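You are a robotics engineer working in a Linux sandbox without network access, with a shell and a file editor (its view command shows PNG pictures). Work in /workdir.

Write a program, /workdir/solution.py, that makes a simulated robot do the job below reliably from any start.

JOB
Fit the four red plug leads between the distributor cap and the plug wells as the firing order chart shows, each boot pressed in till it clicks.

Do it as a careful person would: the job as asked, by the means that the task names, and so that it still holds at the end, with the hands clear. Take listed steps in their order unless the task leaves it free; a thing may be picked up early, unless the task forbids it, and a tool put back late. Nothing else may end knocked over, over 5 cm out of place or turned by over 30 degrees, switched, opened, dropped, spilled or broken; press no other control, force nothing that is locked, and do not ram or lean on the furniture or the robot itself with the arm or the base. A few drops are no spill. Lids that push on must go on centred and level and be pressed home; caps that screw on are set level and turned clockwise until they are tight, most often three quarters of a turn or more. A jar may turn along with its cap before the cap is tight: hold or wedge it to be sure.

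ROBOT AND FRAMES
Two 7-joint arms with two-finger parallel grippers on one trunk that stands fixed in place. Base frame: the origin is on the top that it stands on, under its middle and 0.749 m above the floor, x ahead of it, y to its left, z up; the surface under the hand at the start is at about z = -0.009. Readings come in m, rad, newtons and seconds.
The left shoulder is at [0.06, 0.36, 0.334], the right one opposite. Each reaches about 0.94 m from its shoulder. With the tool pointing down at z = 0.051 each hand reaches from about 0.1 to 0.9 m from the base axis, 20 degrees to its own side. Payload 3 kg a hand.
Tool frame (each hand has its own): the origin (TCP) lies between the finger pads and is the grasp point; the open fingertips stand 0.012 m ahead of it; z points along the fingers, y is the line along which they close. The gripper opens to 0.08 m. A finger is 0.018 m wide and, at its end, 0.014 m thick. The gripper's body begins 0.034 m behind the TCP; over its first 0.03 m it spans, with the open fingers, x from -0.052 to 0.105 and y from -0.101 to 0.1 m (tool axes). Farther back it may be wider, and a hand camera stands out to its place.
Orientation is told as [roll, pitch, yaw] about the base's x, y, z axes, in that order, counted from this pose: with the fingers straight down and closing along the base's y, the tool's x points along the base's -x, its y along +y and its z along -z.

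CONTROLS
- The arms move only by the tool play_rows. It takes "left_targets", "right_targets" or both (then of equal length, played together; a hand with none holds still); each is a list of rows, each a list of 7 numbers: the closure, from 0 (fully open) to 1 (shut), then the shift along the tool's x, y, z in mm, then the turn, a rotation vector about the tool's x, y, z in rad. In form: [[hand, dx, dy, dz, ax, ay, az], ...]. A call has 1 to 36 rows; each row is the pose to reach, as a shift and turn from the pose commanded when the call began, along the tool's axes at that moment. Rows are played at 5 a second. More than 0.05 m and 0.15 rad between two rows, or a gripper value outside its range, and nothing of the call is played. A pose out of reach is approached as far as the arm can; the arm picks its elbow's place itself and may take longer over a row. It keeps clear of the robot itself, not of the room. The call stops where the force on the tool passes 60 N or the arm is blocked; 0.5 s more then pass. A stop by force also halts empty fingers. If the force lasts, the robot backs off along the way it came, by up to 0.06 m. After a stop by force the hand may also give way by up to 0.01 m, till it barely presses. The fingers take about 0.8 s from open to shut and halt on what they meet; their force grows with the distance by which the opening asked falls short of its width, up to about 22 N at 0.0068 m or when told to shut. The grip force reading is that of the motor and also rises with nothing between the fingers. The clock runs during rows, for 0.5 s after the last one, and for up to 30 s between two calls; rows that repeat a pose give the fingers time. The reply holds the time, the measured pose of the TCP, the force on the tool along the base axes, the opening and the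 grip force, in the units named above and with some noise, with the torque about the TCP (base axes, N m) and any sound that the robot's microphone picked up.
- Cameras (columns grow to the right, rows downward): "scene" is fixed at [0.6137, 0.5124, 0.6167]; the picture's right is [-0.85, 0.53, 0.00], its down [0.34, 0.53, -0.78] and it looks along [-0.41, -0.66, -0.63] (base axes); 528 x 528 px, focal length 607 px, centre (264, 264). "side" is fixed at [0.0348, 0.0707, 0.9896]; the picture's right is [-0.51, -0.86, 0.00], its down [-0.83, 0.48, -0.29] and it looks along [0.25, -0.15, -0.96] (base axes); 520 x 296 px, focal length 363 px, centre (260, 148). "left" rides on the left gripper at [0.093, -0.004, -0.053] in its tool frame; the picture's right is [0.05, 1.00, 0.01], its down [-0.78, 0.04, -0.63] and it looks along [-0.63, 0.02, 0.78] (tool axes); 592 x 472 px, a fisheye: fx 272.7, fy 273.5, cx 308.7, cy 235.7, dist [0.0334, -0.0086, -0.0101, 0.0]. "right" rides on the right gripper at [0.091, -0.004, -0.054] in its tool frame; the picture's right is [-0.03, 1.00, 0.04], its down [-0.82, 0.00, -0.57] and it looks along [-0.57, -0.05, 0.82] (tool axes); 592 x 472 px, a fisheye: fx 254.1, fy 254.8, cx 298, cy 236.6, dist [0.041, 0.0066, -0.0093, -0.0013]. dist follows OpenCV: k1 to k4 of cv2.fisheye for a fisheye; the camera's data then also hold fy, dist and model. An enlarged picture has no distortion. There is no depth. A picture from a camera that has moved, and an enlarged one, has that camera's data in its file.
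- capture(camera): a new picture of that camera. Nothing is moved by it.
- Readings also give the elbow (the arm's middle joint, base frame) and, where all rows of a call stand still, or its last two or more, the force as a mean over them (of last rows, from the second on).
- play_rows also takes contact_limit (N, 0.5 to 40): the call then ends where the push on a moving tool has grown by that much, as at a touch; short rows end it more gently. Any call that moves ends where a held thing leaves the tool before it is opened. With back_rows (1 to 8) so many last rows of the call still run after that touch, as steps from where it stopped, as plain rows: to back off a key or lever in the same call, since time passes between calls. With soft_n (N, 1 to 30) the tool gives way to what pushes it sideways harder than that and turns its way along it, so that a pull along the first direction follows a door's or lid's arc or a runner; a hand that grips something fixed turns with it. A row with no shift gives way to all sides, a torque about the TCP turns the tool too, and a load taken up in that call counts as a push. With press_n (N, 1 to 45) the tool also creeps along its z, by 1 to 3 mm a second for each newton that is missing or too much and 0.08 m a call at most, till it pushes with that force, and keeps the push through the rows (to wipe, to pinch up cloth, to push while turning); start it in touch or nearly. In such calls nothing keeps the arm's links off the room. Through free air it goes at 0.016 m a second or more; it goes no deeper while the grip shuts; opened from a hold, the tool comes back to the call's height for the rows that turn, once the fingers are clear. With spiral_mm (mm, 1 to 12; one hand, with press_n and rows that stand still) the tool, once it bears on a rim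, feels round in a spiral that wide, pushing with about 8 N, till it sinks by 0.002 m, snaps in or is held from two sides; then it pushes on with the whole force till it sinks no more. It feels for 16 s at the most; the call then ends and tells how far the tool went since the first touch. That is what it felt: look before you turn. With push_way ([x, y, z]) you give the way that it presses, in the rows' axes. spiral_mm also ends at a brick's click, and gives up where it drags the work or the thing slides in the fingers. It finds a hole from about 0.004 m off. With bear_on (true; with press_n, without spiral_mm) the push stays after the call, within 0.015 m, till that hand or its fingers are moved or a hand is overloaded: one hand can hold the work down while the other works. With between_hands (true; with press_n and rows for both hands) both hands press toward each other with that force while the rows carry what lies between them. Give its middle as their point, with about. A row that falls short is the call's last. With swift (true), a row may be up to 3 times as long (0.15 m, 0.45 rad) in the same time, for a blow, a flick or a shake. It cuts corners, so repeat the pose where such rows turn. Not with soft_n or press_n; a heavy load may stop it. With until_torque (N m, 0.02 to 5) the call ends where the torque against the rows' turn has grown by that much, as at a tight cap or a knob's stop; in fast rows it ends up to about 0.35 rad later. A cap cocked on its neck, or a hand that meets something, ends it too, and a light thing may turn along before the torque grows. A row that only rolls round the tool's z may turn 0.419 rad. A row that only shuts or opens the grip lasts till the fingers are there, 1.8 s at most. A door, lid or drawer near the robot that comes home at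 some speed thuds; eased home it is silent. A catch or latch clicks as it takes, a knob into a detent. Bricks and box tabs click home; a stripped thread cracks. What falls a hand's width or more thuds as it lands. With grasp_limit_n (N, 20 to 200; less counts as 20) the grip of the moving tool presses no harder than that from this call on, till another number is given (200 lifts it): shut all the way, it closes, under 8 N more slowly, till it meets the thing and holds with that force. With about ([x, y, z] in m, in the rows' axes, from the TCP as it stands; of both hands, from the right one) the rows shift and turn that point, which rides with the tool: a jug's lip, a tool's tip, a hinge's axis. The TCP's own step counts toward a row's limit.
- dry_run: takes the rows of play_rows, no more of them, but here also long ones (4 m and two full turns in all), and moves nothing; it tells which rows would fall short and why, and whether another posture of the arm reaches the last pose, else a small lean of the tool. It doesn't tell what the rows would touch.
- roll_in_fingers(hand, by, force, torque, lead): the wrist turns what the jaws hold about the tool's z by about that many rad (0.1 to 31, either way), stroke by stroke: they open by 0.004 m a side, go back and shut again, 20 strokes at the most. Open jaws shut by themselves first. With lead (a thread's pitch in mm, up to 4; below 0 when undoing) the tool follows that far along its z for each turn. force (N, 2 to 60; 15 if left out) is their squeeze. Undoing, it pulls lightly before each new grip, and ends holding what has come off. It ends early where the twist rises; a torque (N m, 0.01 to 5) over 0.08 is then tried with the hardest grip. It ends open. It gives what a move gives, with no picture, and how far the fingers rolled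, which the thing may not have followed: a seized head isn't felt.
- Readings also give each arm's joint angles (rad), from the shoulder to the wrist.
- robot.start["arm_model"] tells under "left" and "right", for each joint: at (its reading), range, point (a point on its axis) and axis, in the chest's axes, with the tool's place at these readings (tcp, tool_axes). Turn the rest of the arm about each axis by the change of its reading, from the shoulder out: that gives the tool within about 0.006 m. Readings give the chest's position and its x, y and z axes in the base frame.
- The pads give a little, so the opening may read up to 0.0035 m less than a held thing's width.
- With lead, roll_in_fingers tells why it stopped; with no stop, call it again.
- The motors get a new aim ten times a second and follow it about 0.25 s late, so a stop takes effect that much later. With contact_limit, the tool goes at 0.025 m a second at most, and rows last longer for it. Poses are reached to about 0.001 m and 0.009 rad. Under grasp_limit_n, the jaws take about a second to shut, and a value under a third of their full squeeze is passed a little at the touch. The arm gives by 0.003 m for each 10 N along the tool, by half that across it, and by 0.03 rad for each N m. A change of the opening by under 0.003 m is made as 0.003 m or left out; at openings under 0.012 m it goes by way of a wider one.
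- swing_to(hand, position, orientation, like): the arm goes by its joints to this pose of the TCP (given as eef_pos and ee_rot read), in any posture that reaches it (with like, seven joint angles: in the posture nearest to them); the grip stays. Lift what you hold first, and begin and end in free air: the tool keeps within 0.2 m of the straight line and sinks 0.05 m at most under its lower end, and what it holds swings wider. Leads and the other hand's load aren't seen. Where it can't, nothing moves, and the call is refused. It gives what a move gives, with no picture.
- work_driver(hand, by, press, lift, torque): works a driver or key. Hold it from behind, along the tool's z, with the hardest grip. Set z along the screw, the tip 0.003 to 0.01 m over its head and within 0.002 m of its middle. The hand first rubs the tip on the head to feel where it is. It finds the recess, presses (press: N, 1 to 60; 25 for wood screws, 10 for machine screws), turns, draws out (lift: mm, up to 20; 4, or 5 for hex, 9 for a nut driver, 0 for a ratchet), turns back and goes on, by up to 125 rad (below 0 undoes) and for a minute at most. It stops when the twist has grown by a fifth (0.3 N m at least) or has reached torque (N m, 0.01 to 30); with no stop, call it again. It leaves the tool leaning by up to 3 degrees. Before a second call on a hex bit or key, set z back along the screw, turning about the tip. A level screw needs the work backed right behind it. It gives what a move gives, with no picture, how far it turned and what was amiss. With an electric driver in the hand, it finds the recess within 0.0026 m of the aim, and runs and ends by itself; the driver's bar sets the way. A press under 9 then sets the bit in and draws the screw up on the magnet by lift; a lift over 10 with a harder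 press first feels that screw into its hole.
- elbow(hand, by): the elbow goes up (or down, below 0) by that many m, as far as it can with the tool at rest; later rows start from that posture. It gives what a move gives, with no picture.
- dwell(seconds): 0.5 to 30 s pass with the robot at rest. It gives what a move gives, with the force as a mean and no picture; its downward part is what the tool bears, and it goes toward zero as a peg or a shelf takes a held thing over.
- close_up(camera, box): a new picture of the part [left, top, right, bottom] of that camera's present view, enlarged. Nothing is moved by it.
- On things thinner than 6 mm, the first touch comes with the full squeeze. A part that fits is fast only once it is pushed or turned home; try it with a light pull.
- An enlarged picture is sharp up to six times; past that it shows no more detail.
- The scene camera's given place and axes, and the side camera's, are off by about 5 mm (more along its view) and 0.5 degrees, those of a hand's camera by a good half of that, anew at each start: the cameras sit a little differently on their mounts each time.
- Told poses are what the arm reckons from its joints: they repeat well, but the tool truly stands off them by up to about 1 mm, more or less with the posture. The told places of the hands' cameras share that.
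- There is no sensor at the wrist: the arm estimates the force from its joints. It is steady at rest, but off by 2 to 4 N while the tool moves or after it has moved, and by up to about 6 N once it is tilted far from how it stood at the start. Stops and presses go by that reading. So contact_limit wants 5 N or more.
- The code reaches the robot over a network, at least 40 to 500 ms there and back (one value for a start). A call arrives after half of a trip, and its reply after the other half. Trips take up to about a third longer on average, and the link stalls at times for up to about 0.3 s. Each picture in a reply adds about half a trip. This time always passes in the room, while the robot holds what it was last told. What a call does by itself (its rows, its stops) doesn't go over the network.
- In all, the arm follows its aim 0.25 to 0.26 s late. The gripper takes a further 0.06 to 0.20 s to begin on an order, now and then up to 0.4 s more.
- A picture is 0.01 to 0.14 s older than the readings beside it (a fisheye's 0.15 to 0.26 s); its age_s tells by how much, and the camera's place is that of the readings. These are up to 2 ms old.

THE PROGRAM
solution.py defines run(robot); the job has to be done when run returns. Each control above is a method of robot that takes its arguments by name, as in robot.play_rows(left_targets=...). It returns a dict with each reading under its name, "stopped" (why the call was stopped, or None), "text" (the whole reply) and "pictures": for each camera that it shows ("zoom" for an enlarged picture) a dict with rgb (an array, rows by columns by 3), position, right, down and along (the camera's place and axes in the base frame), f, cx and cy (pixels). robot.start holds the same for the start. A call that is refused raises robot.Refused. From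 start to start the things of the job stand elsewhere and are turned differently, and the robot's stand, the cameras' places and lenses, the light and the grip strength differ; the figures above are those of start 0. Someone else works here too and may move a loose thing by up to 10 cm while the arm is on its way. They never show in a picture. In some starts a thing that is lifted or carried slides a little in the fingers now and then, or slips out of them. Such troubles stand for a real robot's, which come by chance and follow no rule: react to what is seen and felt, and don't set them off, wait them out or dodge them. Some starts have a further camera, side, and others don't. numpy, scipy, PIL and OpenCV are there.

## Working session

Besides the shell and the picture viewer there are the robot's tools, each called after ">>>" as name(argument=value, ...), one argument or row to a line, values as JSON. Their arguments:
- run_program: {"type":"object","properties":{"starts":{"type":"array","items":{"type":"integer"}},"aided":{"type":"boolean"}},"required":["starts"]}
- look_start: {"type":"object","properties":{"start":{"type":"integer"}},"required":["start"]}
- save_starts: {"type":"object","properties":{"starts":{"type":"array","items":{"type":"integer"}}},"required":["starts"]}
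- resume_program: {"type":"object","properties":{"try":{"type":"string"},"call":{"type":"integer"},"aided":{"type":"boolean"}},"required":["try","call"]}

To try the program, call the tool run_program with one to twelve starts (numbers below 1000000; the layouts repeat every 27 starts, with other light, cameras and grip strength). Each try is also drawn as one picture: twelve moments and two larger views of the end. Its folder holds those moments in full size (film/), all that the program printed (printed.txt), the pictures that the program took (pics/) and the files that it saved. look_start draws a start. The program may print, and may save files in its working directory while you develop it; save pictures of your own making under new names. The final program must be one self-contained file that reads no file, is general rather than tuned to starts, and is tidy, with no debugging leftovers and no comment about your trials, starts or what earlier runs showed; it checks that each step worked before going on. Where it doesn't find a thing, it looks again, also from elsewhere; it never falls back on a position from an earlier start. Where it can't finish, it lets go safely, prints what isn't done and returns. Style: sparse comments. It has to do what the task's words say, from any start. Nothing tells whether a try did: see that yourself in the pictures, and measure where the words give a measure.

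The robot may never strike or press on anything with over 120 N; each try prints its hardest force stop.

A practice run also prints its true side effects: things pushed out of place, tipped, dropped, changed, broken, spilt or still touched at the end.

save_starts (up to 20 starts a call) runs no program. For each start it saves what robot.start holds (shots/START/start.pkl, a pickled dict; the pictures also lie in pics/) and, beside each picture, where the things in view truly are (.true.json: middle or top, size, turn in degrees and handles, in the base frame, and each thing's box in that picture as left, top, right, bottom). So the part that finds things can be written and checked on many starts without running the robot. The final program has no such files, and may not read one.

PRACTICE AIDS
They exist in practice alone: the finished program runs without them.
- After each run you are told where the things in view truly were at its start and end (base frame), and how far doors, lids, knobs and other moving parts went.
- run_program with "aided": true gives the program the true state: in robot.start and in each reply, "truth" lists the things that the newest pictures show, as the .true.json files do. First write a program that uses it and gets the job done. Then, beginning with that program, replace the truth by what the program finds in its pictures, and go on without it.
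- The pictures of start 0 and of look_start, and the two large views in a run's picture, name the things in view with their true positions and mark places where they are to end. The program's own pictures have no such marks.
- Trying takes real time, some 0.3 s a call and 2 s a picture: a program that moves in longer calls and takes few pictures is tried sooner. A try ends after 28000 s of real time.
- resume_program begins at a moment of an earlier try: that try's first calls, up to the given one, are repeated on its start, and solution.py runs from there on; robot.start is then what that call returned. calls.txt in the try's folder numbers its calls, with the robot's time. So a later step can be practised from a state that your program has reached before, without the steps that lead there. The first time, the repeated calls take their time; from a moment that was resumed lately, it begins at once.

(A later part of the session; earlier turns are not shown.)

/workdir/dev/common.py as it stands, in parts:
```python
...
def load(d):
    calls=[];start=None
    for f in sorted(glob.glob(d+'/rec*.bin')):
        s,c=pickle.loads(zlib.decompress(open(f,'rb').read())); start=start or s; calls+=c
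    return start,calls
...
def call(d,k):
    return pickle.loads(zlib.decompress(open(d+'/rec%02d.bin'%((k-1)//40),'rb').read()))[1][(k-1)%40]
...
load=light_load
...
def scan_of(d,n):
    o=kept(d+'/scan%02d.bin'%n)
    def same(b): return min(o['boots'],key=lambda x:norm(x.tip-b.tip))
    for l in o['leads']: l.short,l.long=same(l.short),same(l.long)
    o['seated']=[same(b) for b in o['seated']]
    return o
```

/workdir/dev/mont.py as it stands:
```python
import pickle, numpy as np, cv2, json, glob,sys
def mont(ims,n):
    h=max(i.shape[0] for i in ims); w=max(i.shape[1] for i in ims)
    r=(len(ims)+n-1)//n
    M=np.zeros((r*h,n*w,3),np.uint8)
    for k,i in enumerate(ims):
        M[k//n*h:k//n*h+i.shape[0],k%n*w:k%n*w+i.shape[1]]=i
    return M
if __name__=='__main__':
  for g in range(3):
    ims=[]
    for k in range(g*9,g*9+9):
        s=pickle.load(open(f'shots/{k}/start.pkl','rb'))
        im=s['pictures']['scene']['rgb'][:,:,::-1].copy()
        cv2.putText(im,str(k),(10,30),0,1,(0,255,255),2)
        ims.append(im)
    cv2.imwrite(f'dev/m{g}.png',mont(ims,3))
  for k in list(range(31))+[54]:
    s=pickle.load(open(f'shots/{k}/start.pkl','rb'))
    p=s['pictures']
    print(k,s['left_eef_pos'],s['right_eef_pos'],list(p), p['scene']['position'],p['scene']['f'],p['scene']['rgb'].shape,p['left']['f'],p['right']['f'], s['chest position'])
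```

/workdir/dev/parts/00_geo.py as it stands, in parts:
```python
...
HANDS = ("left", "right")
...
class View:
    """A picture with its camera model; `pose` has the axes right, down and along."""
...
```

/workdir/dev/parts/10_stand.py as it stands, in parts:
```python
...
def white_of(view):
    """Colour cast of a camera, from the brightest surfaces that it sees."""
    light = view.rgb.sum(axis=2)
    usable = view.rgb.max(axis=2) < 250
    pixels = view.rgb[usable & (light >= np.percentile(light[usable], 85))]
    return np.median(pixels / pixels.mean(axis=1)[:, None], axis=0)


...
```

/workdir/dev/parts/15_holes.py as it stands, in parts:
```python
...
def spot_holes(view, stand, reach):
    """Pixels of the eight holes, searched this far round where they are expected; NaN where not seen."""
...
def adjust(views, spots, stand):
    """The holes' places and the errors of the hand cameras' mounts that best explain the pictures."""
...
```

```bash
cd /workdir && cat dev/parts/60_survey* dev/parts/70_plan*
```

```text
# ---------------------------------------------------------------- getting to know the work

def locate_stand(rig):
    def both(goals):
        lines = {h: rig.pose(h).line_to(goals[h], 0.04, 0.13) for h in HANDS}
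        n = max(map(len, lines.values())) + 1
        rows = {h + "_targets": rig.rows(h, lines[h] + [goals[h]] * (n - len(lines[h]))) for h in HANDS}
        if rig.take(rig.robot.play_rows(**rows)):
            raise Trouble("the arms were stopped on their way up")

    both({h: Pose(rig.pose(h).R, np.append(rig.pose(h).p[:2], 0.38)) for h in HANDS})
    views = []
    for x, y, pitch in ((0.42, 0.21, 0.75), (0.3, 0.21, 0.3), (0.45, 0.35, 0.6), (0.36, 0.16, 0.5)):
        both({h: Pose(turn([0, pitch, 0]) @ TOOL_DOWN, np.array([x, side * y, 0.37]))
              for h, side in zip(HANDS, (1, -1))})
        views += [rig.look(h) for h in HANDS]
        if len(views) == 2:
            for view in views:
                rig.white[view.camera] = white_of(view)
                view.rgb /= rig.white[view.camera]
        else:
            rig.stand = find_stand(views)
            if rig.stand:
                return
    raise Trouble("the engine stand was not found")


def measure_stand(rig):
    """Measure the holes from several sides with both cameras; gives the pictures."""
    stand = rig.stand
    wells, cap = stand.holes[:4].mean(axis=0), stand.holes[4:].mean(axis=0)
    middle = 0.62 * wells + 0.38 * cap
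    shots = [(middle, [0, 0, 0.3], 0, 0.17), (cap, [-0.02, 0.03, 0.19], 1.1, 0.06),
             (wells, [-0.02, -0.04, 0.2], -1.1, 0.11), (middle, [-0.17, 0, 0.24], 0, 0.17)]
    views = []
    for hand, other in (HANDS, HANDS[::-1]):
        rig.park(other)
        for target, offset, yaw, radius in shots:
            if rig.peer(hand, target + stand.pose.R @ offset, target, stand.pose.R @ turn(-yaw * UP)[:, 1], 0.2):
                views.append(rig.zoom(hand, target, radius * stand.scale))
    rig.stand, rig.trim = adjust(views, [spot_holes(view, stand, 0.02) for view in views], stand)
    for view in views:
        view.pose = view.pose.then(rig.trim[view.camera])
    return views


def read_wiring(rig, views):
    """The (number, tower, well) of each lead, those of the far towers first."""
    stand = rig.stand
    for hand, y in (("right", 0.05), ("right", -0.12), ("left", 0.22), ("left", 0.0), ("left", 0.35), ("right", -0.3)):
        rig.park(other_hand(hand))
        target = stand.pose.world(np.array([0.14, y, 0.12]))
        if rig.peer(hand, stand.pose.world(np.array([-0.17, 0.7 * y, 0.36])), target, stand.pose.R[:, 1]):
            clockwise = read_chart(rig.zoom(hand, target, 0.3))
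            if clockwise:
                break
    else:
        raise Trouble("the chart could not be read")
    first, wells = ringed_tower(views, stand), read_wells(views, stand)
    wiring = [(n, 4 + (first + clockwise.index(n) - clockwise.index(1)) % 4, wells.index(n)) for n in (1, 2, 3, 4)]
    return sorted(wiring, key=lambda item: (-TOWERS[item[1] - 4, 0], item[2]))


def scan(rig, stray):
    """Pictures of the bench from six places, which vary by about `stray`."""
    views = []
    sides = {"left": (0.22, (0.17, 0.31, 0.46)), "right": (-0.13, (0.2, 0.37, 0.52))}
    for hand in sorted(HANDS, key=lambda h: abs(rig.pose(h).p[1] - rig.stand.pose.p[1]) + rig.pose(h).p[2]):
        offset, places = sides[hand]
        y = rig.stand.pose.p[1] + offset
        for x in places:
            target = np.array([0.29, y - 0.15 * offset, 0.05])
            if rig.peer(hand, np.array([x, y, 0.46]) + rig.random.normal(0, stray, 3) * [1, 1, 0.3], target):
                enlarged = rig.zoom(hand, target, 0.35)
                views.append(fused(rig.look(hand), enlarged))
    if len(views) < 4:
        raise Trouble("the cameras could not be brought over the bench")
    return views


def bystanders(views, stand):
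    """Spheres that cover the light things beside and behind the stand, which hide the bench in every picture."""
    local = grid(np.arange(-0.3, 0.2, 0.008), np.arange(-0.44, 0.42, 0.008), np.arange(0.005, 0.14, 0.01))
    points = stand.pose.world(local)
    seen = hidden = 0
    for view in views:
        pixels = view.project(points)
        free = sample(features(view), pixels)[..., 3] > 0.9
        light = sample(cv2.morphologyEx(view.rgb.min(axis=-1), cv2.MORPH_CLOSE, np.ones((5, 5))), pixels)
        if free[..., 0].any():
            seen, hidden = seen + free, hidden + free * (light > 1.6 * np.median(light[..., 0][free[..., 0]]))
    solid = (seen >= 3) & (hidden >= 0.8 * seen)
    solid[..., :3] = ndimage.binary_opening(solid[..., 2], np.ones((2, 2)))[..., None]
    solid = np.minimum.accumulate(solid, axis=-1)
    x, y = local[..., 0] / stand.scale, local[..., 1] / stand.scale
    apart = (x > 0.06) | (y < -0.2) | ((x > 0) & (y > 0.2))
    return spheres(points[solid & ~ndimage.binary_erosion(solid) & apart] - 0.005 * UP, 0.009)


@dataclass
class Bench:
    """How the leads lie at present."""
    cloud: np.ndarray
    boots: list
    leads: list
    things: np.ndarray
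    table: float

    def obstacles(self, without=None):
        """Spheres for what must not be touched, and for the cables in the air, which give way."""
        cloud = np.vstack([self.cloud] + [lead.line for lead in self.leads])
        boots = self.boots
        if without:
            cloud = cloud[sphere_gap(cloud, spheres(without.line, 0)) > 0.0065]
            boots = [boot for boot in boots if boot is not without.short and boot is not without.long or boot.seated]
        low = cloud[:, 2] < self.table + 0.025
        hard = [self.things, spheres(cloud[low], CABLE_RADIUS)] + [boot.balls() for boot in boots]
        return np.vstack(hard), spheres(cloud[~low], CABLE_RADIUS)

    def burden(self, lead):
        """How much of a lead lies under other loose ones."""
        count = 0
        for other in self.leads:
            if other is not lead and not other.long.seated:
                offset = other.line[:, None] - lead.line
                close = (norm(offset[..., :2]) < 0.007) & (offset[..., 2] < 0.02)
                count += max(0, np.sum(close & (offset[..., 2] > 0.003)) - np.sum(close & (offset[..., 2] < -0.003)))
        return count


def seat_score(views, boot):
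    """How clearly a cable still rises from a boot that was pressed home."""
    around = np.linspace(-0.003, 0.003, 5)
    return cable_score(views, boot.root + grid(around, around, [0.008, 0.014])).max(axis=(0, 1)).mean()


def study(views, stand, seated):
    cloud = cable_cloud(views, stand)
    if len(cloud) < 20:
        raise Trouble("no leads are in view")
    boots = seated + find_boots(views, cloud, [SHORT.scaled(stand.scale), LONG.scaled(stand.scale)], seated)
    return Bench(cloud, boots, link_boots(views, boots), bystanders(views, stand), stand.table)


# ---------------------------------------------------------------- choosing grasps and ways

EASY = 7  # plans that cost more come close to things or to the joints' ends


@dataclass(eq=False)
class Grasp:
    """`held` is where the boot will sit, in tool axes."""
    pose: Pose
    opening: float
    held: Boot
    cost: float

    @property
    def on_boot(self):
        return norm(self.held.middle) < 0.02

    @property
    def above(self):
        return self.pose.shifted(0.06 * unit(across(UP, self.pose.R[:, 1])))


@dataclass(eq=False)
class Plan:
    """With no `hole`, the boot is only laid elsewhere."""
    hand: str
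    boot: Boot
    grasp: Grasp
    path: np.ndarray
    goal: Pose
    hole: int
    cost: float


def grasp_at(boot, point, way, radius, slant, roll, skew, table, cost=0):
    """The tool leans by `slant` from the lead's axis, rolled about it; the closing fingers take out the skew."""
    down = turn(roll * way) @ unit(across(-UP + [1e-3, 0, 0], way))
    straighten = turn(skew * down)
    way = straighten @ way
    R = frame(np.cos(slant) * way + abs(np.sin(slant)) * down, np.sign(slant) * way)
    opening = 2 * ((radius + 0.0065) / np.cos(skew) + 0.007 * abs(np.tan(skew)))
    corners = grid([-0.008, 0.008], np.array([-1, 1]) * (opening / 2 + 0.013), [0.012]).reshape(-1, 3) @ R.T
    deepest = (corners @ down).max()
    lifted = (table + 0.0005 - point[2] - corners[:, 2].min()) / max(-down[2], 0.05)
    back = max(deepest - 0.01, lifted)
    if deepest - back < 0.55 * radius:
        return None
    pose = Pose(R, point - back * down)
    held = boot.moved(pose.inverse().then(Pose(straighten, point - straighten @ point)))
    return Grasp(pose, opening, held, cost + 0.5 * abs(roll) + 2 * abs(skew) + 100 * (0.01 - deepest + back))


def hand_costs(rig, hand, poses, openings, margin, cable=()):
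    """What it costs to have the hand at these poses; infinite where it would hit something."""
    R, p = np.array([pose.R for pose in poses]).transpose(0, 2, 1), np.array([pose.p for pose in poses])[:, None]
    shell, fingers = rig.shell[hand], np.array([finger_spheres(opening) for opening in openings])
    body, tips = p + shell[:, :3] @ R, p + fingers[..., :3] @ R
    body_gap = (np.minimum(rig.room(body), body[..., 2] - rig.stand.table) - shell[:, 3]).min(axis=1)
    tip_gap = (rig.room(tips) - fingers[..., 3]).min(axis=1)
    cables = np.vstack([rig.soft, spheres(cable, CABLE_RADIUS)])
    brush = np.maximum(0, shell[:, 3] + 0.004 - sphere_gap(body, cables)).max(axis=1)
    brush += 3 * np.maximum(0, fingers[..., 3] + 0.004 - sphere_gap(tips, rig.soft)).max(axis=1)
    cost = 40 * brush + (brush / 0.012) ** 2 + ramp(body_gap, 0.012, 0) + 2 * ramp(tip_gap, 0.004, -0.002)
    return np.where((body_gap > margin) & (tip_gap > -0.001), cost, np.inf)


def regret(rig, hand, grasp):
    """Extra cost of a grasp for being like those that went wrong."""
    return sum(0.7 + (plan.hand == hand) * (0.7 + (norm(plan.grasp.pose.R - grasp.pose.R).max() < 0.3))
               for plan in rig.failed if norm(plan.grasp.pose.p - grasp.pose.p) < 0.02)


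def clear_grasps(rig, hand, grasps, cable):
    """Those of the grasps that the hand has room for, the best first."""
    grasps = [replace(g, cost=g.cost + regret(rig, hand, g)) for g in grasps if g]
    for height, share in ((0, 1), (0, 0.3), (0.5, 1), (1, 1)):
        if grasps:
            poses = [g.pose.shifted(height * (g.above.p - g.pose.p)) for g in grasps]
            costs = hand_costs(rig, hand, poses, [share * g.opening for g in grasps], 0.003, cable)
            grasps = [replace(g, cost=g.cost + c / 2) for g, c in zip(grasps, costs) if c < np.inf]
    return sorted(grasps, key=lambda grasp: grasp.cost)


def seat_pose(held, hole, heading):
    """The tool pose that has the held boot home in a hole, the fingers pointing along `heading`."""
    R = frame(-UP, heading) @ frame(held.way, [0, 0, 1]).T
    return Pose(R, hole - held.kind.plug * UP - R @ held.tip)


def heading_of(pose):
    return unit(across(pose.R[:, 2], UP))


def waiting_pose(seat, kind):
    return seat.shifted((kind.plug + 0.045) * UP - 0.02 * heading_of(seat))


def seat_options(rig, hand, held, hole):
    """(cost, pose) of the ways to put a held boot home, the best first."""
    angles = np.radians([-70, -57, -45, -36, -28, -22, -17, -12, -6, 0, 6, 12, 17, 22, 28, 36, 45, 57, 70])
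    poses = [seat_pose(held, rig.stand.holes[hole], turn(a * UP) @ rig.stand.back) for a in angles]
    openings = [2 * held.kind.radius + 0.007] * len(poses)
    costs = 0.8 * np.abs(angles - (0.25 if hole < 4 else -0.25))
    for lift, back in ((0, 0), (0.012, 0.025), (held.kind.plug + 0.03, 0.01)):
        moved = [pose.shifted(lift * UP - back * heading_of(pose)) for pose in poses]
        costs += hand_costs(rig, hand, moved, openings, 0) / 2
    return [(costs[k], poses[k]) for k in np.argsort(costs) if costs[k] < np.inf]


def wraps_hand(R, p, held, mate):
    """Whether, along these poses, the cable from the held boot to its seated mate gets wound round the hand."""
    x, _, z = unit(np.einsum("nij,ni->nj", R, mate.root + 0.06 * UP - p)).T
    bearing = np.unwrap(np.arctan2(z, -np.sign(held.way[0]) * x))
    return np.max((-bearing - np.pi / 2) * np.hypot(x, z)) > 0.2


def carry_path(rig, hand, start, end, grasp, mate):
    """Postures that take a held lead from one posture to another on a gentle arc; None if there are none."""
    arm = rig.arms[hand]
    a, b, share = arm.pose(start), arm.pose(end), np.linspace(0, 1, 7)[:, None]
    spin, bow = turn_of(a.R.T @ b.R), 4 * share * (1 - share)
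    load = np.vstack([finger_spheres(0.02)] + [grasp.held.balls()] * int(grasp.on_boot))
    seeds = start + share * (end - start)
    for stray, turns in itertools.product((0, 1), (a.R @ turn(share * spin), arm.forward(seeds)[0])):
        detour = (0.02 + 0.4 * abs(b.p[2] - a.p[2])) * UP + stray * rig.random.normal([0.01, 0, 0.05], 0.025)
        q = arm.solve(turns, a.p + share * (b.p - a.p) + bow * detour, seeds, 6)[0]
        fine = np.vstack([np.linspace(u, v, 5) for u, v in zip(q, q[1:])])
        R, p, _, _ = arm.forward(fine)
        turning = norm(turn_of(R[:-1].transpose(0, 2, 1) @ R[1:])).sum()
        if turning > norm(spin) + 1.3 or norm(np.diff(p, axis=0)).sum() > norm(b.p - a.p) + 0.2:
            continue
        if mate.seated and wraps_hand(R, p, grasp.held, mate):
            continue
        carried = p[:, None] + load[:, :3] @ R.transpose(0, 2, 1)
        gap = (np.minimum(rig.room(carried), carried[..., 2] - rig.stand.table - 0.01) - load[:, 3]).min(axis=1)
        centres, radii = arm.body(fine, np.vstack([load, rig.shell[hand]]))
        brush = (radii - sphere_gap(centres, rig.soft)).max(axis=1)
        if (gap.min() > min(0.01, gap[0] - 0.002, gap[-1] - 0.002) and rig.arm_gap(hand, fine).min() > 0
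                and brush.max() < max(0, brush[0], brush[-1]) + 0.008):
            return q
    return None


def working_postures(rig, hand, outer, inner):
    """(cost, posture) for the outer pose, from which the arm can go straight on to the inner one."""
    arm = rig.arms[hand]
    q = rig.postures(hand, outer)[:12]
    further, reached = arm.solve(inner.R, inner.p, q)
    gap = rig.arm_gap(hand, further)
    centres, radii = arm.body(further, np.zeros((0, 4)))
    costs = np.maximum(arm.strain(q), arm.strain(further)) + norm(further - q)
    costs += ramp((rig.room(centres) - radii).min(axis=1), 0.04, 0) + 30 * np.maximum(0, radii - sphere_gap(centres, rig.soft)).max(axis=1)
    return [(costs[k], q[k]) for k in np.flatnonzero(reached & (gap > 0) & (norm(further - q) < 1))]


def best_plan(rig, hand, boot, mate, choices, hole=None):
    """The cheapest way to carry out one of the choices, each a grasp with its (cost, outer pose, goal) ends."""
    pairs, known = [], {}
    for grasp, ends in choices:
        starts = working_postures(rig, hand, grasp.above, grasp.pose)
        for cost, outer, goal in ends if starts else ():
            key = tuple(np.round(np.append(goal.R, goal.p), 2))
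            if key not in known:
                known[key] = working_postures(rig, hand, outer, goal)
            found = [(grasp.cost + cost + a + b + 0.2 * norm(q - r), grasp, goal, q, r)
                     for (a, q), (b, r) in itertools.product(starts, known[key]) if np.abs(q - r).max() < 3.6]
            pairs += sorted(found, key=lambda pair: pair[0])[:3]
    for cost, grasp, goal, q, r in sorted(pairs, key=lambda pair: pair[0])[:120]:
        path = carry_path(rig, hand, q, r, grasp, mate)
        if path is not None:
            return Plan(hand, boot, grasp, path, goal, hole, cost)
    return None


def varied(items, pose_of, count, angle):
    """The first few items whose poses differ."""
    chosen = []
    for item in items:
        pose = pose_of(item)
        if len(chosen) < count and all(norm(turn_of(pose_of(c).R.T @ pose.R)) + 10 * norm(pose_of(c).p - pose.p) > angle
                                       for c in chosen):
            chosen.append(item)
    return chosen


def plan_fitting(rig, hand, boot, mate, hole, cable=()):
    kind = boot.kind
    point = boot.at(kind.plug + (0.0168 if kind.name == "short" else 0.0205))
    rolls = np.arange(-180, 180, 15) if abs(boot.way[2]) > 0.2 else (0, -8, 8)
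    angles = np.radians(list(itertools.product((50, 57, 64), rolls, (0, -15, 15, -28, 28))))
    grasps = [grasp_at(boot, point, boot.way, kind.radius, *a, rig.stand.table, 3 * (a[0] - angles[0, 0])) for a in angles]
    grasps = clear_grasps(rig, hand, grasps, cable)
    choices = []
    for grasp in dict.fromkeys(grasps[:3] + varied(grasps, lambda g: g.pose, 10, 0.2) + varied(grasps, lambda g: g.pose, 5, 0.7)):
        seats = seat_options(rig, hand, grasp.held, hole)
        choices.append((grasp, [(cost, waiting_pose(seat, kind), seat) for cost, seat in seats]))
    dbg("  plan", hand, kind.name, boot.tip, "grasps", len(grasps), "seats", [len(c[1]) for c in choices])
    plan = best_plan(rig, hand, boot, mate, choices, hole)
    return plan and replace(plan, cost=plan.cost + 1.5 * max(0, plan.cost - EASY))


def lying(kind, middle, way):
    return Boot(kind, middle + way * (kind.plug + kind.body) / 2, way)


def bench_spots(stand, lead, boot):
    """(cost, where the boot could lie, the boot to lay down for that): itself, or its mate, which draws it along."""
    mate, outward = lead.mate(boot), stand.pose.R[:, 1] * (1 if boot is lead.short else -1)
    for place in grid(np.arange(-0.26, -0.07, 0.02), np.arange(-0.3, 0.42, 0.03), [boot.kind.radius]).reshape(-1, 3):
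        middle = stand.pose.world(place)
        span = across(middle - mate.root, UP)
        stretch = norm(span) / lead.length
        if mate.seated:
            spot = laid = lying(boot.kind, middle, unit(span))
            cost = 12 * abs(stretch - 0.85) if stretch < 0.9 else np.inf
        elif span @ unit(boot.middle - mate.root) > 0.9 * lead.length:
            spot = laid = lying(boot.kind, middle, unit(unit(span) + across(boot.way, UP)))
            cost = 10 * abs(stretch - np.clip(stretch, 1.07, 1.25))
        else:
            far = middle - 1.12 * lead.length * outward + stand.pose.R @ [-0.17 - place[0], 0, 0]
            spot, laid = lying(boot.kind, middle, unit(middle - far)), lying(mate.kind, far, unit(far - middle))
            cost = 2.5
        if cost < np.inf and norm(middle - boot.middle) > 0.03:
            yield cost + 4 * norm(middle - boot.middle) - spot.way @ outward, spot, laid


def resting_places(rig, lead, boot, hole):
    """A few (cost, boot as laid down) after which the boot can be taken and fitted."""
    costs, spots, laid = zip(*bench_spots(rig.stand, lead, boot))
    grasps = [grasp_at(b, b.middle, b.way, b.kind.radius, 1.0, 0, 0, rig.stand.table) for b in spots]
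    costs = costs + rig.random.uniform(0, 0.5, len(costs))
    for shift in np.array([[0, 0, 0], [0.015, 0, 0], [-0.015, 0, 0], [0, 0.02, 0], [0, -0.02, 0]]):
        costs += np.minimum(hand_costs(rig, "left", [g.pose.shifted(shift) for g in grasps], [0.04] * len(grasps), 0.003), 3)
    places, doubt, middles = [], np.zeros(len(costs)), np.array([spot.middle for spot in spots])
    while len(places) < 14 and sum(fitting < EASY - 1 for _, fitting, _ in places) < 3:
        k = np.argmin(costs + doubt)
        plans = [plan_fitting(rig, hand, spots[k], lead.mate(boot), hole) for hand in HANDS]
        fitting = min([25] + [plan.cost for plan in plans if plan])
        places.append((costs[k] - costs.min(), fitting, laid[k]))
        dbg("   place", rig.stand.pose.local(spots[k].middle), laid[k].kind.name, "%.1f %.1f" % places[-1][:2])
        doubt = np.maximum(doubt, fitting * np.exp(-(norm(middles - middles[k]) / (0.025 + 0.002 * fitting)) ** 2))
    return sorted([(cost + fitting, place) for cost, fitting, place in places if fitting < 25], key=lambda item: item[0])[:4]


def plan_shifting(rig, hand, lead, boot, places):
    """Take the boot any way round, or else its cable, and lay it at one of the places."""
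    table, places = rig.stand.table, [(cost, place) for cost, place in places if place.kind.name == boot.kind.name]
    if not places:
        return None
    line = lead.line if boot is lead.short else lead.line[::-1]
    holds = [(0, boot.middle, boot.way, boot.kind.radius)]
    holds += [(1.5 + 0.12 * k, line[k - 1:k + 2].mean(axis=0), unit(line[k - 2] - line[k + 2]), CABLE_RADIUS)
              for k in range(2, int(0.7 * len(line)), 3)]
    grasps = []
    for cost, point, way, radius in holds:
        rolls = (0, -20, 20, -40, 40) if point[2] > table + 0.018 else (0,)
        for slant, roll, skew in np.radians(list(itertools.product((52, 70, 90, -70, 110, 128, -90, -110, -128),
                                                                  rolls, (0, -25, 25, -50, 50)))):
            grasps.append(grasp_at(boot, np.maximum(point, [-9, -9, table + radius]), way, radius, slant, roll, skew, table,
                                   cost + abs(np.cos(slant)) * (3 if cost else 0.5)))
    choices = []
    for grasp in varied(clear_grasps(rig, hand, grasps, line), lambda g: g.pose, 8, 0.7):
        ends = []
        for cost, place in places:
            full = frame(place.way, UP) @ frame(grasp.pose.R @ grasp.held.way, -grasp.pose.R[:, 2]).T
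            for share in (1, 0.5):
                R = turn(share * turn_of(full)) @ grasp.pose.R
                goal = Pose(R, place.middle - R @ grasp.held.middle)
                goal.p[2] = table + 0.004 - (finger_spheres(0.03)[:, :3] @ R.T)[:, 2].min() + 0.0045
                extra = hand_costs(rig, hand, [goal], [0.03], 0.003)[0]
                if extra < np.inf:
                    ends.append((cost + extra + (1 - share) * 2 * norm(turn_of(full)), goal.shifted(0.05 * UP), goal))
        choices.append((grasp, sorted(ends, key=lambda end: end[0])[:3]))
    dbg("  shift", hand, len(grasps), [len(c[1]) for c in choices])
    return best_plan(rig, hand, boot, lead.mate(boot), choices)
```

```bash
cd /workdir && cat dev/parts/80_act* dev/sum.py dev/common.py
```

```text
# ---------------------------------------------------------------- handling a boot

def look_in_hand(rig, hand, held, cameras):
    """Where the boot really sits in the fingers."""
    if rig.width(hand) < 2 * held.kind.radius - 0.005:
        raise Trouble("the boot slipped out of the fingers")
    pose = rig.pose(hand)
    views = [rig.zoom(camera, pose.world(held.at(0.4 * held.kind.length)), 0.8 * held.kind.length) for camera in cameras]
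    for view in views:
        features(view)
        view.pose = pose.inverse().then(view.pose)
    seen = measure_held(views, held)
    A = frame(held.way, [0, 1, 0])
    dbg("HELD", len(views), "%.2f" % seen.score, "tip", ((seen.tip - held.tip) @ A * 1000).round(1), "tilt", np.degrees(seen.way @ A)[:2].round(1))
    keep("held%03d" % len(rig.robot.calls), (views, held, seen, pose))
    if seen.score < 0.12:
        raise Trouble("the boot is not seen in the fingers")
    return seen


def drift(rig, hand, boot):
    """How far a boot is off its expected place, as far as one camera can tell."""
    view = rig.zoom(hand, boot.middle, 0.06)
    seen = fit_boot([view], boot, 0.003, 0.025)
    sight = unit(boot.middle - view.pose.p)
    shift = across(seen.middle - boot.middle, sight)
    dbg("PRE", "%.2f" % seen.score, (shift * 1000).round(1), seen.way - boot.way)
    keep("pre%03d" % len(rig.robot.calls), (view, boot, seen))
    if seen.score < 0.3 or norm(shift) > 0.008:
        raise Trouble("the boot is no longer where it was")
    lying = boot.middle[2] < rig.stand.table + 2 * boot.kind.radius
    return shift - lying * sight * shift[2] / min(sight[2], -0.5)


def close_on(rig, plan):
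    thickness = 2 * (plan.boot.kind.radius if plan.grasp.on_boot else CABLE_RADIUS)
    excess = rig.grip(plan.hand, 0) - thickness
    dbg("WIDTH", excess, thickness)
    if not -0.005 < excess < (0.018 if plan.hole is None and plan.grasp.on_boot else 0.005):
        raise Trouble("the fingers did not close on the lead")


def settle_grip(rig, plan):
    """Closing may squeeze a boot along its axis; take it anew till it sits as planned."""
    hand, held = plan.hand, plan.grasp.held
    for _ in range(2):
        slip = (look_in_hand(rig, hand, held, [hand]).middle - held.middle) @ held.way
        if -0.002 < slip < 0.004:
            return
        dbg("REGRIP", round(slip * 1000, 1))
        pose = rig.pose(hand)
        rig.grip(hand, rig.width(hand) + 0.007)
        rig.slide(hand, pose.shifted(slip * pose.R @ held.way), step=0.003, contact_limit=8)
        close_on(rig, plan)


def pick_up(rig, plan):
    hand, grasp = plan.hand, plan.grasp
    rig.park(other_hand(hand))
    rig.grip(hand, grasp.opening)
    if not rig.travel(hand, plan.path[:1]):
        raise Trouble("no free way to the lead")
    goal = grasp.pose.shifted(drift(rig, hand, plan.boot) if grasp.on_boot else 0)
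    if rig.slide(hand, goal.shifted(0.35 * (grasp.above.p - grasp.pose.p)), step=0.012):
        raise Trouble("the hand met something on its way down")
    rig.slide(hand, goal, step=0.004, contact_limit=8)
    if norm(rig.pose(hand).p - goal.p) > 0.005:
        raise Trouble("the hand did not get down to the lead")
    close_on(rig, plan)
    if plan.hole is not None:
        settle_grip(rig, plan)
    if rig.slide(hand, grasp.above, step=0.005, contact_limit=15):
        raise Trouble("the lead was lost while lifting it")


def set_down(rig, hand, pose):
    rig.slide(hand, pose, step=0.005, contact_limit=7)


def carry(rig, plan):
    try:
        rig.follow(plan.hand, plan.path[1:])
    except Trouble:
        if norm(rig.pose(plan.hand).p - plan.grasp.above.p) < 0.02:
            set_down(rig, plan.hand, plan.grasp.pose)
        raise
    if rig.width(plan.hand) < 0.002:
        raise Trouble("the lead slipped out of the fingers")


def hover(rig, hand, held, mouth, height):
    """Hold the boot upright with its tip at that height over a hole; gives the pose that has it home."""
    for swerve in (0, 0.1, -0.1, 0.2, -0.2, 0.35, -0.35, 0.5, -0.5):
        pose = rig.pose(hand)
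        seat = seat_pose(held, mouth, turn(swerve * UP) @ heading_of(pose))
        heights = [max(height, (pose.world(held.tip)[2] - mouth[2] + height) / 2), height]
        stages = [seat.shifted((held.kind.plug + h) * UP) for h in heights]
        if hand_costs(rig, hand, [seat.shifted(0.003 * UP)], [rig.width(hand)], -0.003)[0] < np.inf and rig.can_slide(hand, *stages, seat):
            rig.insist(rig.slide(hand, *stages, step=0.005, contact_limit=20))
            return seat
    raise Trouble("the boot cannot be brought upright over its hole")


def bear_on(rig, hand, held, seat, rest, forces):
    """Push on a boot in its hole with one force after the other, or pull (below 0), yielding to side loads and tilt."""
    upright = seat.R
    for force in forces:
        pose, (load, torque) = rig.pose(hand), rig.wrench(hand) - rest
        lever = pose.R @ held.at(0.3 * held.kind.plug)
        tilt = across(torque - np.cross(lever, load), UP)
        upright = turn(0.035 * max(0, norm(tilt) - 0.1) * unit(tilt)) @ upright
        spin = across(turn_of(upright @ pose.R.T), UP)
        goal = Pose(turn(spin) @ pose.R, pose.p - np.cross(spin, lever) + 0.00013 * across(load, UP))
        rig.play(hand, [goal] * 8, press_n=abs(force), push_way=(pose.R.T @ -UP * np.sign(force)).tolist())
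        A = frame(UP, heading_of(seat))
        dbg("PRESS", force, rig.sounds, ((rig.pose(hand).p - seat.p) @ A * 1000).round(1), np.degrees(turn_of(rig.pose(hand).R @ seat.R.T) @ A)[:2].round(1), ((rig.wrench(hand) - rest)[0] @ A).round())
        yield rig.pose(hand).p[2] - seat.p[2]


def press(rig, hand, held, seat):
    """Feel for the hole and push the boot in till it clicks, or else draw it out again; tells whether it clicked."""
    rig.sounds, rest = "", rig.wrench(hand)
    rig.play(hand, [rig.pose(hand)] * 11, press_n=12, spiral_mm=4, push_way=(seat.R.T @ -UP).tolist())
    off = rig.pose(hand).p - seat.p
    dbg("PRESS0", rig.sounds, (off @ frame(UP, heading_of(seat)) * 1000).round(1))
    if "snap" not in rig.sounds and norm(off[:2]) < 0.005 and off[2] < held.kind.plug - 0.003:
        for _ in bear_on(rig, hand, held, seat, rest, [14, 21, 27, 33, 39] + [45] * 6):
            if "snap" in rig.sounds:
                break
        for height in bear_on(rig, hand, held, seat, rest, [4, -4, -10, -10, -16, -16, -22, -28, -34, -40]):
            if "snap" in rig.sounds or height > held.kind.plug:
                break
    return "snap" in rig.sounds


def insert(rig, plan, cameras):
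    hand, held, mouth = plan.hand, plan.grasp.held, rig.stand.holes[plan.hole]
    for _ in range(3):
        held = look_in_hand(rig, hand, held, cameras)
        if norm(rig.pose(hand).R @ held.way + UP) > 0.06:
            hover(rig, hand, held, mouth, 0.04)
            held = look_in_hand(rig, hand, held, cameras)
        seat = hover(rig, hand, held, mouth, 0.003)
        if press(rig, hand, held, seat):
            keep("home%03d" % len(rig.robot.calls), ([rig.zoom(c, mouth + 0.012 * UP, 0.04) for c in cameras], plan.hole))
            return Boot(held.kind, mouth - held.kind.plug * UP, -UP, 1.0, plan.hole)
        keep("fail%03d" % len(rig.robot.calls), [rig.zoom(c, mouth, 0.045) for c in cameras])
        pose = rig.pose(hand)
        clear = pose.shifted((seat.p[2] - pose.p[2] + held.kind.plug + 0.04) * UP)
        rig.insist(rig.slide(hand, clear, step=0.005, contact_limit=20))
    raise Trouble("the boot did not click")


def arch(first, second, length, play):
    """Spheres that cover the cable from a boot to its mate, which is dragged along if it is loose."""
    t, span = np.linspace(0, 1, 30)[:, None], across(second.root - first.root, UP)
    end = second.root - (not second.seated) * max(0, norm(span) - 0.65 * length) * unit(span)
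    for lever in np.arange(0.02, 0.4, 0.01):
        line = ((1 - t) ** 2 * (1 + 2 * t) * first.root + t ** 2 * (3 - 2 * t) * end
                - 3 * lever * t * (1 - t) * ((1 - t) * first.way + t * second.seated * second.way))
        if norm(np.diff(line, axis=0)).sum() > length:
            break
    return np.hstack([line, CABLE_RADIUS + play * (4 * t * (1 - t) if second.seated else t)])


def fit(rig, lead, plan, seated):
    """Press the held boot home under the other hand's camera, or else take it back to the bench."""
    hand, other, boot = plan.hand, other_hand(plan.hand), plan.grasp.held.moved(rig.pose(plan.hand))
    cable = arch(boot, lead.mate(boot), lead.length, 0.07)
    try:
        watched = rig.watch(other, boot.at(0.005), heading_of(plan.goal), cable)
        seated.append(insert(rig, plan, HANDS if watched else [hand]))
    except Trouble as trouble:
        dbg("TROUBLE0", trouble)
        if rig.width(hand) > 0.002:
            rig.insist(rig.slide(hand, rig.arms[hand].pose(plan.path[-1]), step=0.005, contact_limit=20))
            with rig.minding(cable):
                rig.park(other)
            rig.follow(hand, plan.path[-2::-1])
            set_down(rig, hand, plan.grasp.pose)
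        raise
    rig.hard = np.vstack([rig.hard, seated[-1].balls()])
    with rig.minding(cable):
        rig.rise(other)


def withdraw(rig, hand, opening, away):
    """Let go and move the hand out into free air."""
    rig.grip(hand, max(opening, rig.width(hand) + 0.009))
    backward = -rig.pose(hand).R[:, 2]
    rig.back_off(hand, 0.035, backward)
    if hand_costs(rig, hand, [rig.pose(hand)], [0.06], 0)[0] < 0.5:
        rig.grip(hand, 0.06)
    rig.back_off(hand, 0.06, backward + 0.5 * UP + away)
    rig.rise(hand)


# ---------------------------------------------------------------- the job

def next_steps(bench, wiring, seated):
    """The (lead, boot, hole) that could be done next, those of leads that lie free first."""
    filled = {boot.hole for boot in seated}
    for _, tower, well in wiring:
        if tower not in filled:
            return [(lead, lead.short, tower) for lead in sorted(bench.leads, key=bench.burden) if not lead.short.seated]
        if well not in filled:
            return [(lead, lead.long, well) for lead in bench.leads if lead.short.hole == tower and not lead.long.seated]
    return []


def choose(rig, bench, steps):
    """The lead to take and the plan for it: fit its boot, or else lay it where it can be taken better."""
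    for _, group in itertools.groupby(steps, key=lambda step: bench.burden(step[0]) > 0):
        group, found = list(group), []
        for lead, boot, hole in group:
            rig.hard, rig.soft = bench.obstacles(lead)
            plans = (plan_fitting(rig, hand, boot, lead.mate(boot), hole, lead.line) for hand in HANDS)
            found += [(lead, plan) for plan in plans if plan]
        for lead, boot, hole in group if all(plan.cost > EASY for _, plan in found) else ():
            rig.hard, rig.soft = bench.obstacles(lead)
            places = resting_places(rig, lead, boot, hole)
            plans = (plan_shifting(rig, hand, lead, end, places) for hand in HANDS for end in (lead.short, lead.long))
            found += [(lead, plan) for plan in plans if plan]
        rig.hard, rig.soft = bench.obstacles()
        if found:
            return min(found, key=lambda item: item[1].cost)
    raise Trouble("no way to take the next boot" if steps else "the next lead was not made out")


def carry_out(rig, bench, lead, plan, seated):
    hand, mate, count = plan.hand, lead.mate(plan.boot), len(seated)
    try:
        pick_up(rig, plan)
        rig.hard, rig.soft = bench.obstacles(lead)
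        carry(rig, plan)
        if plan.hole is None:
            set_down(rig, hand, plan.goal)
        else:
            fit(rig, lead, plan, seated)
    finally:
        if rig.closure[hand] == 1 or norm(rig.pose(hand).p - plan.grasp.pose.p) < 0.05:
            boot, home = plan.grasp.held.moved(rig.pose(hand)), len(seated) > count
            if mate.seated and home:
                rig.soft = np.vstack([rig.soft, arch(boot, mate, lead.length, 0.01)])
            rig.soft[:, 3] += 0.03 * ramp(rig.soft[:, 2] - rig.stand.table, 0.12, 0.22)
            withdraw(rig, hand, 0 if home else plan.grasp.opening + 0.004, 0.5 * unit(across(boot.root - mate.root, UP)))


def work(rig, wiring, seated):
    setbacks = 0
    for turn_number in range(20):
        plan = None
        try:
            views = scan(rig, 0.012 * min(1 + setbacks, 4))
            dbg("CHECK", [round(float(seat_score(views, boot)), 2) for boot in seated])
            seated[:] = [boot for boot in seated if seat_score(views, boot) > 0.35]
            bench = study(views, rig.stand, seated)
            rig.hard, rig.soft = bench.obstacles()
            keep("scan%02d" % turn_number, dict(views=views, stand=rig.stand, seated=seated, boots=bench.boots, cloud=bench.cloud, leads=bench.leads, call=len(rig.robot.calls)))
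            dbg("SCAN", turn_number, len(views), " ".join("%s%.2f" % (b.kind.name[0], b.score) for b in bench.boots if not b.seated), [(l.short.hole, l.long.hole, round(float(l.length), 3), int(bench.burden(l))) for l in bench.leads])
            if len(seated) == 8 or setbacks == 6:
                return
            lead, plan = choose(rig, bench, next_steps(bench, wiring, seated))
            dbg("PLAN", turn_number, "h%s" % plan.hole, plan.boot.kind.name, rig.stand.pose.local(plan.boot.middle).round(3), plan.boot.way.round(2), describe(plan, rig.stand), "#%d" % len(rig.robot.calls))
            carry_out(rig, bench, lead, plan, seated)
            setbacks = 0
        except Trouble as trouble:
            dbg("TROUBLE", trouble)
            print("Looking again: %s." % trouble)
            setbacks += 1
            rig.failed += [plan] if plan else []


def run(robot):
    rig, wiring, seated = Rig(robot), [], []
    try:
        locate_stand(rig)
        wiring = read_wiring(rig, measure_stand(rig))
        work(rig, wiring, seated)
        for hand in HANDS:
            rig.park(hand)
    except Trouble as trouble:
        print("Stopped: %s." % trouble)
    filled = {boot.hole for boot in seated}
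    missing = ["%s %d" % (name, number) for number, *holes in sorted(wiring)
               for name, hole in zip(("tower", "well"), holes) if hole not in filled]
    print("All four leads are fitted." if len(filled) == 8 else "Not done: no boot in %s." % (", ".join(missing) or "any hole"))
import sys,re
for d in sys.argv[1:]:
    print('==',d); out=''
    for l in open('/workdir/runs/'+d+'/dbg.txt'):
        l=re.sub(' +',' ',l.rstrip()).replace('None','-').replace('[ ','[').replace(' ]',']')
        w=l.split(' ')
        if w[0]=='SCAN':
            links=re.findall(r'\((\S+), (\S+), (\S+), (\d+)\)',l)
            out+='\n%s) %s %s'%(w[1],''.join(sorted(x[0] for x in w[3:] if re.match('[sl]0',x))),' '.join(a+b+('*' if int(e) else '')+('(%s)'%c if abs(float(c)-.393)>.012 else '') for a,b,c,e in links))
        elif w[0]=='PLAN':
            v=[float(x) for x in re.findall(r'-?\d*\.\d*',' '.join(re.findall(r'\[(.*?)\]',l)))]
            out+=' | %s %s (%d,%d,%d) %s'%(w[2],w[3][0],v[0]*100,v[1]*100,v[2]*100,l.split('] ')[-1])
        elif w[0]=='HELD':
            v=[float(x) for x in ' '.join(re.findall(r'\[(.*?)\]',l)).split()]
            if abs(v[2])>3.5 or abs(v[4])>5 or float(w[2])<.15: out+=' H%s(%s,%dmm,%d°)'%(w[1],w[2][1:],v[2],v[4])
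        elif w[0]=='PRESS0': out+=' P'+('!' if 'snap' in l else '')
        elif w[0]=='PRESS' and 'snap' in l and out[-1]=='P': out+=w[1]+'!'
        elif w[0]=='REGRIP': out+=' RG'
        elif w[0]=='TROUBLE': out+=' T:'+l[8:48]
        elif 'passed its limit' in l and w[0][0]=='#': out+=' STOP'+w[0]
        elif 'REFUSED' in l: out+=' ref'
        elif w[0] in('Traceback','cpu'): out+='\n'+l
    print(out[1:])
import glob,pickle,sys,os,time
sys.path.insert(0,'/workdir/dev')
from mont import mont
for f in sorted(glob.glob('/workdir/dev/parts/*.py')): exec(compile(open(f).read(),f,'exec'))
np.set_printoptions(precision=4,suppress=True,linewidth=170)
def save(name,ims,n):
    out=[]
    for i in ims:
        i=np.clip(i,0,255).astype(np.uint8)
        out.append(np.dstack([i]*3) if i.ndim==2 else i[:,:,::-1])
    cv2.imwrite('/workdir/dev/'+name+'.png',mont(out,n))
import zlib
def dbg(*a): print(*a)
def load(d):
    calls=[];start=None
    for f in sorted(glob.glob(d+'/rec*.bin')):
        s,c=pickle.loads(zlib.decompress(open(f,'rb').read())); start=start or s; calls+=c
    return start,calls
def _obj(o):
    if isinstance(o,list): return [_obj(v) for v in o]
    if isinstance(o,dict):
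        d={k:_obj(v) for k,v in o.items()}
        if '_cls' in d:
            x=object.__new__(globals()[d.pop('_cls')])
            if 'rgb' in d: d.update(rgb=d['rgb'].astype(np.float32),maps=None,ridges=None,soft={})
            vars(x).update(d); return x
        return d
    return o
def kept(f): return _obj(pickle.loads(zlib.decompress(open(f,'rb').read())))
def keep(*a): pass
def overlay(v,b,size=220,R=.055):
    c=b.at(b.kind.length/2); A=frame(c-v.pose.p,v.pose.R[:,0]); g=np.linspace(-R,R,size)
    im=v.colours(c+grid(g,g)[...,::-1]@A[:,:2].T); im=np.ascontiguousarray(255*(np.clip(im,0,255)/255)**.6)
    p,ch=outline(b.kind,b.tip[None],b.way[None],v.pose.p,0)
    q=(p[0,0]-v.pose.p)@A; q=q[:,:2]/q[:,2:]*norm(c-v.pose.p)
    for (x,y),k in zip((q/R+1)/2*(size-1),ch): cv2.circle(im,(int(round(x)),int(round(y))),1,[(0,255,0),(0,0,255),(255,255,255)][k],-1)
    return im
class FakeRobot:
    def __init__(s,d):
        s.start,s.calls=load(d); s.k=0
    def capture(s,camera): return s.calls[camera=='right'][2]
def fake_rig(d,S):
    rig=Rig(FakeRobot(d)); rig.stand=S; rig.reading=dict(rig.reading)
    for h,y in(('left',.58),('right',-.58)):
        q,ok=rig.arms[h].solve(TOOL_DOWN,np.array([.33,y,.44]),np.array([-.3,-.7,-.28,2.45,-.18,1.4,-.5]))
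        rig.reading.update({h+'_joint angles':q[0],h+'_eef_pos':[.33,y,.44],h+'_ee_rot':[0,0,0]})
    return rig
def describe(p,S):
    g=p.grasp; y=g.pose.R[:,1]; h=S.pose.R.T@heading_of(p.goal)
    return '%s c%.1f g%.1f sl%d ro%d sk%d az%d'%(p.hand[0],p.cost,g.cost,round(np.degrees(np.arccos(g.held.way[2]))),round(np.degrees(np.arcsin(y[2]))),round(np.degrees(np.arcsin(y@p.boot.way))),round(np.degrees(np.arctan2(h[1],h[0]))))
def call(d,k):
    return pickle.loads(zlib.decompress(open(d+'/rec%02d.bin'%((k-1)//40),'rb').read()))[1][(k-1)%40]
def light_load(d):
    out=[];start=None
    for f in sorted(glob.glob(d+'/rec*.bin')):
        s,c=pickle.loads(zlib.decompress(open(f,'rb').read())); start=start or s
        for n,k,o in c:
            if isinstance(o,dict) and len(out)>2: o={a:b for a,b in o.items() if a!='pictures'}
            out.append((n,k,o))
    return start,out
load=light_load
def topview(o,extra=(),W=760,H=480):
    """stand-local plot: right=-y, up=+x; and a side plot"""
    S=o['stand']; im=np.full((H+280,W,3),255,np.uint8); k=800
    def P(p): l=S.pose.local(np.asarray(p)); return [(int(W/2-k*l[1]),int(130-k*l[0])),(int(W/2-k*l[1]),int(H+270-k*l[2]))]
    def dot(p,r,c,t=-1):
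        for q in P(p): cv2.circle(im,q,max(1,int(r*k)),c,t)
    for b in extra: dot(b[:3],b[3],(170,170,170),1)
    for h in S.holes: dot(h,.006,(0,0,255),1)
    for p,r in (([0,0,0],.058),([.06,.36,0],.075),([.06,-.36,0],.075)): cv2.circle(im,P(p)[0],int(r*k),(0,0,0),1)
    for p in o['cloud']: dot(p,.001,(255,150,150))
    for l,c in zip(o['leads'],[(200,0,0),(0,150,0),(0,0,200),(180,0,180)]):
        for j in (0,1): cv2.polylines(im,[np.array([P(p)[j] for p in l.line])],False,c,1)
    for b in o['boots']:
        for x in b.balls(): dot(x[:3],x[3],(0,0,0) if b.kind.name=='long' else (150,100,0),1)
        cv2.putText(im,'%.2f'%b.score,P(b.tip)[0],0,.4,(0,0,0),1)
    return im
def bench_of(o): return Bench(o['cloud'],o['boots'],o['leads'],bystanders(o['views'],o['stand']),o['stand'].table)
def scan_of(d,n):
    o=kept(d+'/scan%02d.bin'%n)
    def same(b): return min(o['boots'],key=lambda x:norm(x.tip-b.tip))
    for l in o['leads']: l.short,l.long=same(l.short),same(l.long)
    o['seated']=[same(b) for b in o['seated']]
    return o
```

```bash
cd /workdir && cat > dev/d1.py <<'E'
exec(open('/workdir/dev/common.py').read())
d='/workdir/runs/'+sys.argv[1]
start,calls=load(d)
o=scan_of(d,0); S=o['stand']
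n=o['call']
zs=[k+1 for k,c in enumerate(calls[:n]) if c[0]=='close_up']
print(zs)
V=[]
for k in zs:
    c=call(d,k); v=View(c[2]['pictures']['zoom'],c[1]['camera']); V.append(v)
for h in HANDS:
    w=white_of(View([call(d,k+1) for k,c in enumerate(calls[:12]) if c[0]=='capture' and c[1]['camera']==h][1][2]['pictures'][h],h))
    for v in V:
        if v.camera==h: v.rgb/=w
sp=[spot_holes(v,S,.01) for v in V]
print([int(np.isfinite(s[:,0]).sum()) for s in sp])
tr=[t for t in start['truth']]
print([ (t['name'],t.get('middle')) for t in tr][:14])
for idx in (range(8),list(range(8))+list(range(len(V)-6,len(V)))):
    St,trim=adjust([V[i] for i in idx],[sp[i] for i in idx],S)
    print(St.table,St.scale,(St.holes-S.holes).mean(0))
E
python3 dev/d1.py 017_start26
```

```text
[12, 14, 16, 18, 22, 24, 26, 28, 30, 32, 35, 38, 41, 44, 47]Traceback (most recent call last):
  File "/workdir/dev/d1.py", line 10, in <module>
    c=call(d,k); v=View(c[2]['pictures']['zoom'],c[1]['camera']); V.append(v)
                        ~~~~^^^^^^^^^^^^
KeyError: 'pictures'
```

```bash
cd /workdir && ls runs/017_start26 | head -30; ls runs/017_start26/pics | head -60 | tr '\n' ' '; ls runs/017_start26/pics | wc -l; cat runs/017_start26/pics/$(ls runs/017_start26/pics | grep zoom.json | head -1); du -sh runs; df -h . | tail -1; nproc; free -g
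```

```text
calls.txt
dbg.txt
film
film.png
held227.bin
held235.bin
held273.bin
held283.bin
held365.bin
held376.bin
held483.bin
held494.bin
held497.bin
held712.bin
held723.bin
held761.bin
held771.bin
held853.bin
held863.bin
held866.bin
home239.bin
home289.bin
home380.bin
home503.bin
home727.bin
home776.bin
home871.bin
pics
pre055.bin
pre096.bin
000_left.json 000_left.png 000_right.json 000_right.png 000_scene.json 000_scene.png 000_side.json 000_side.png 001_left.json 001_left.png 002_right.json 002_right.png 005_left.json 005_left.png 006_right.json 006_right.png 009_left.json 009_left.png 010_right.json 010_right.png 013_zoom.json 013_zoom.png 016_zoom.json 016_zoom.png 019_zoom.json 019_zoom.png 022_zoom.json 022_zoom.png 027_zoom.json 027_zoom.png 030_zoom.json 030_zoom.png 032_zoom.json 032_zoom.png 035_zoom.json 035_zoom.png 037_zoom.json 037_zoom.png 040_zoom.json 040_zoom.png 041_right.json 041_right.png 043_zoom.json 043_zoom.png 044_right.json 044_right.png 046_zoom.json 046_zoom.png 047_right.json 047_right.png 050_zoom.json 050_zoom.png 051_left.json 051_left.png 053_zoom.json 053_zoom.png 054_left.json 054_left.png 057_zoom.json 057_zoom.png 610
{"position": [0.3851, -0.0944, 0.3597], "right": [-0.5265, 0.8501, -0.0021], "down": [0.8331, 0.5164, 0.1981], "along": [0.1695, 0.1026, -0.9802], "f": 493.7, "cx": 296.4, "cy": 435.4, "age_s": 0.205}7.9G	runs
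/dev/vda        252G  9.5G   72G  12% /
2
               total        used        free      shared  buff/cache   available
Mem:               3           0           3           0           0           3
Swap:              0           0           0
```

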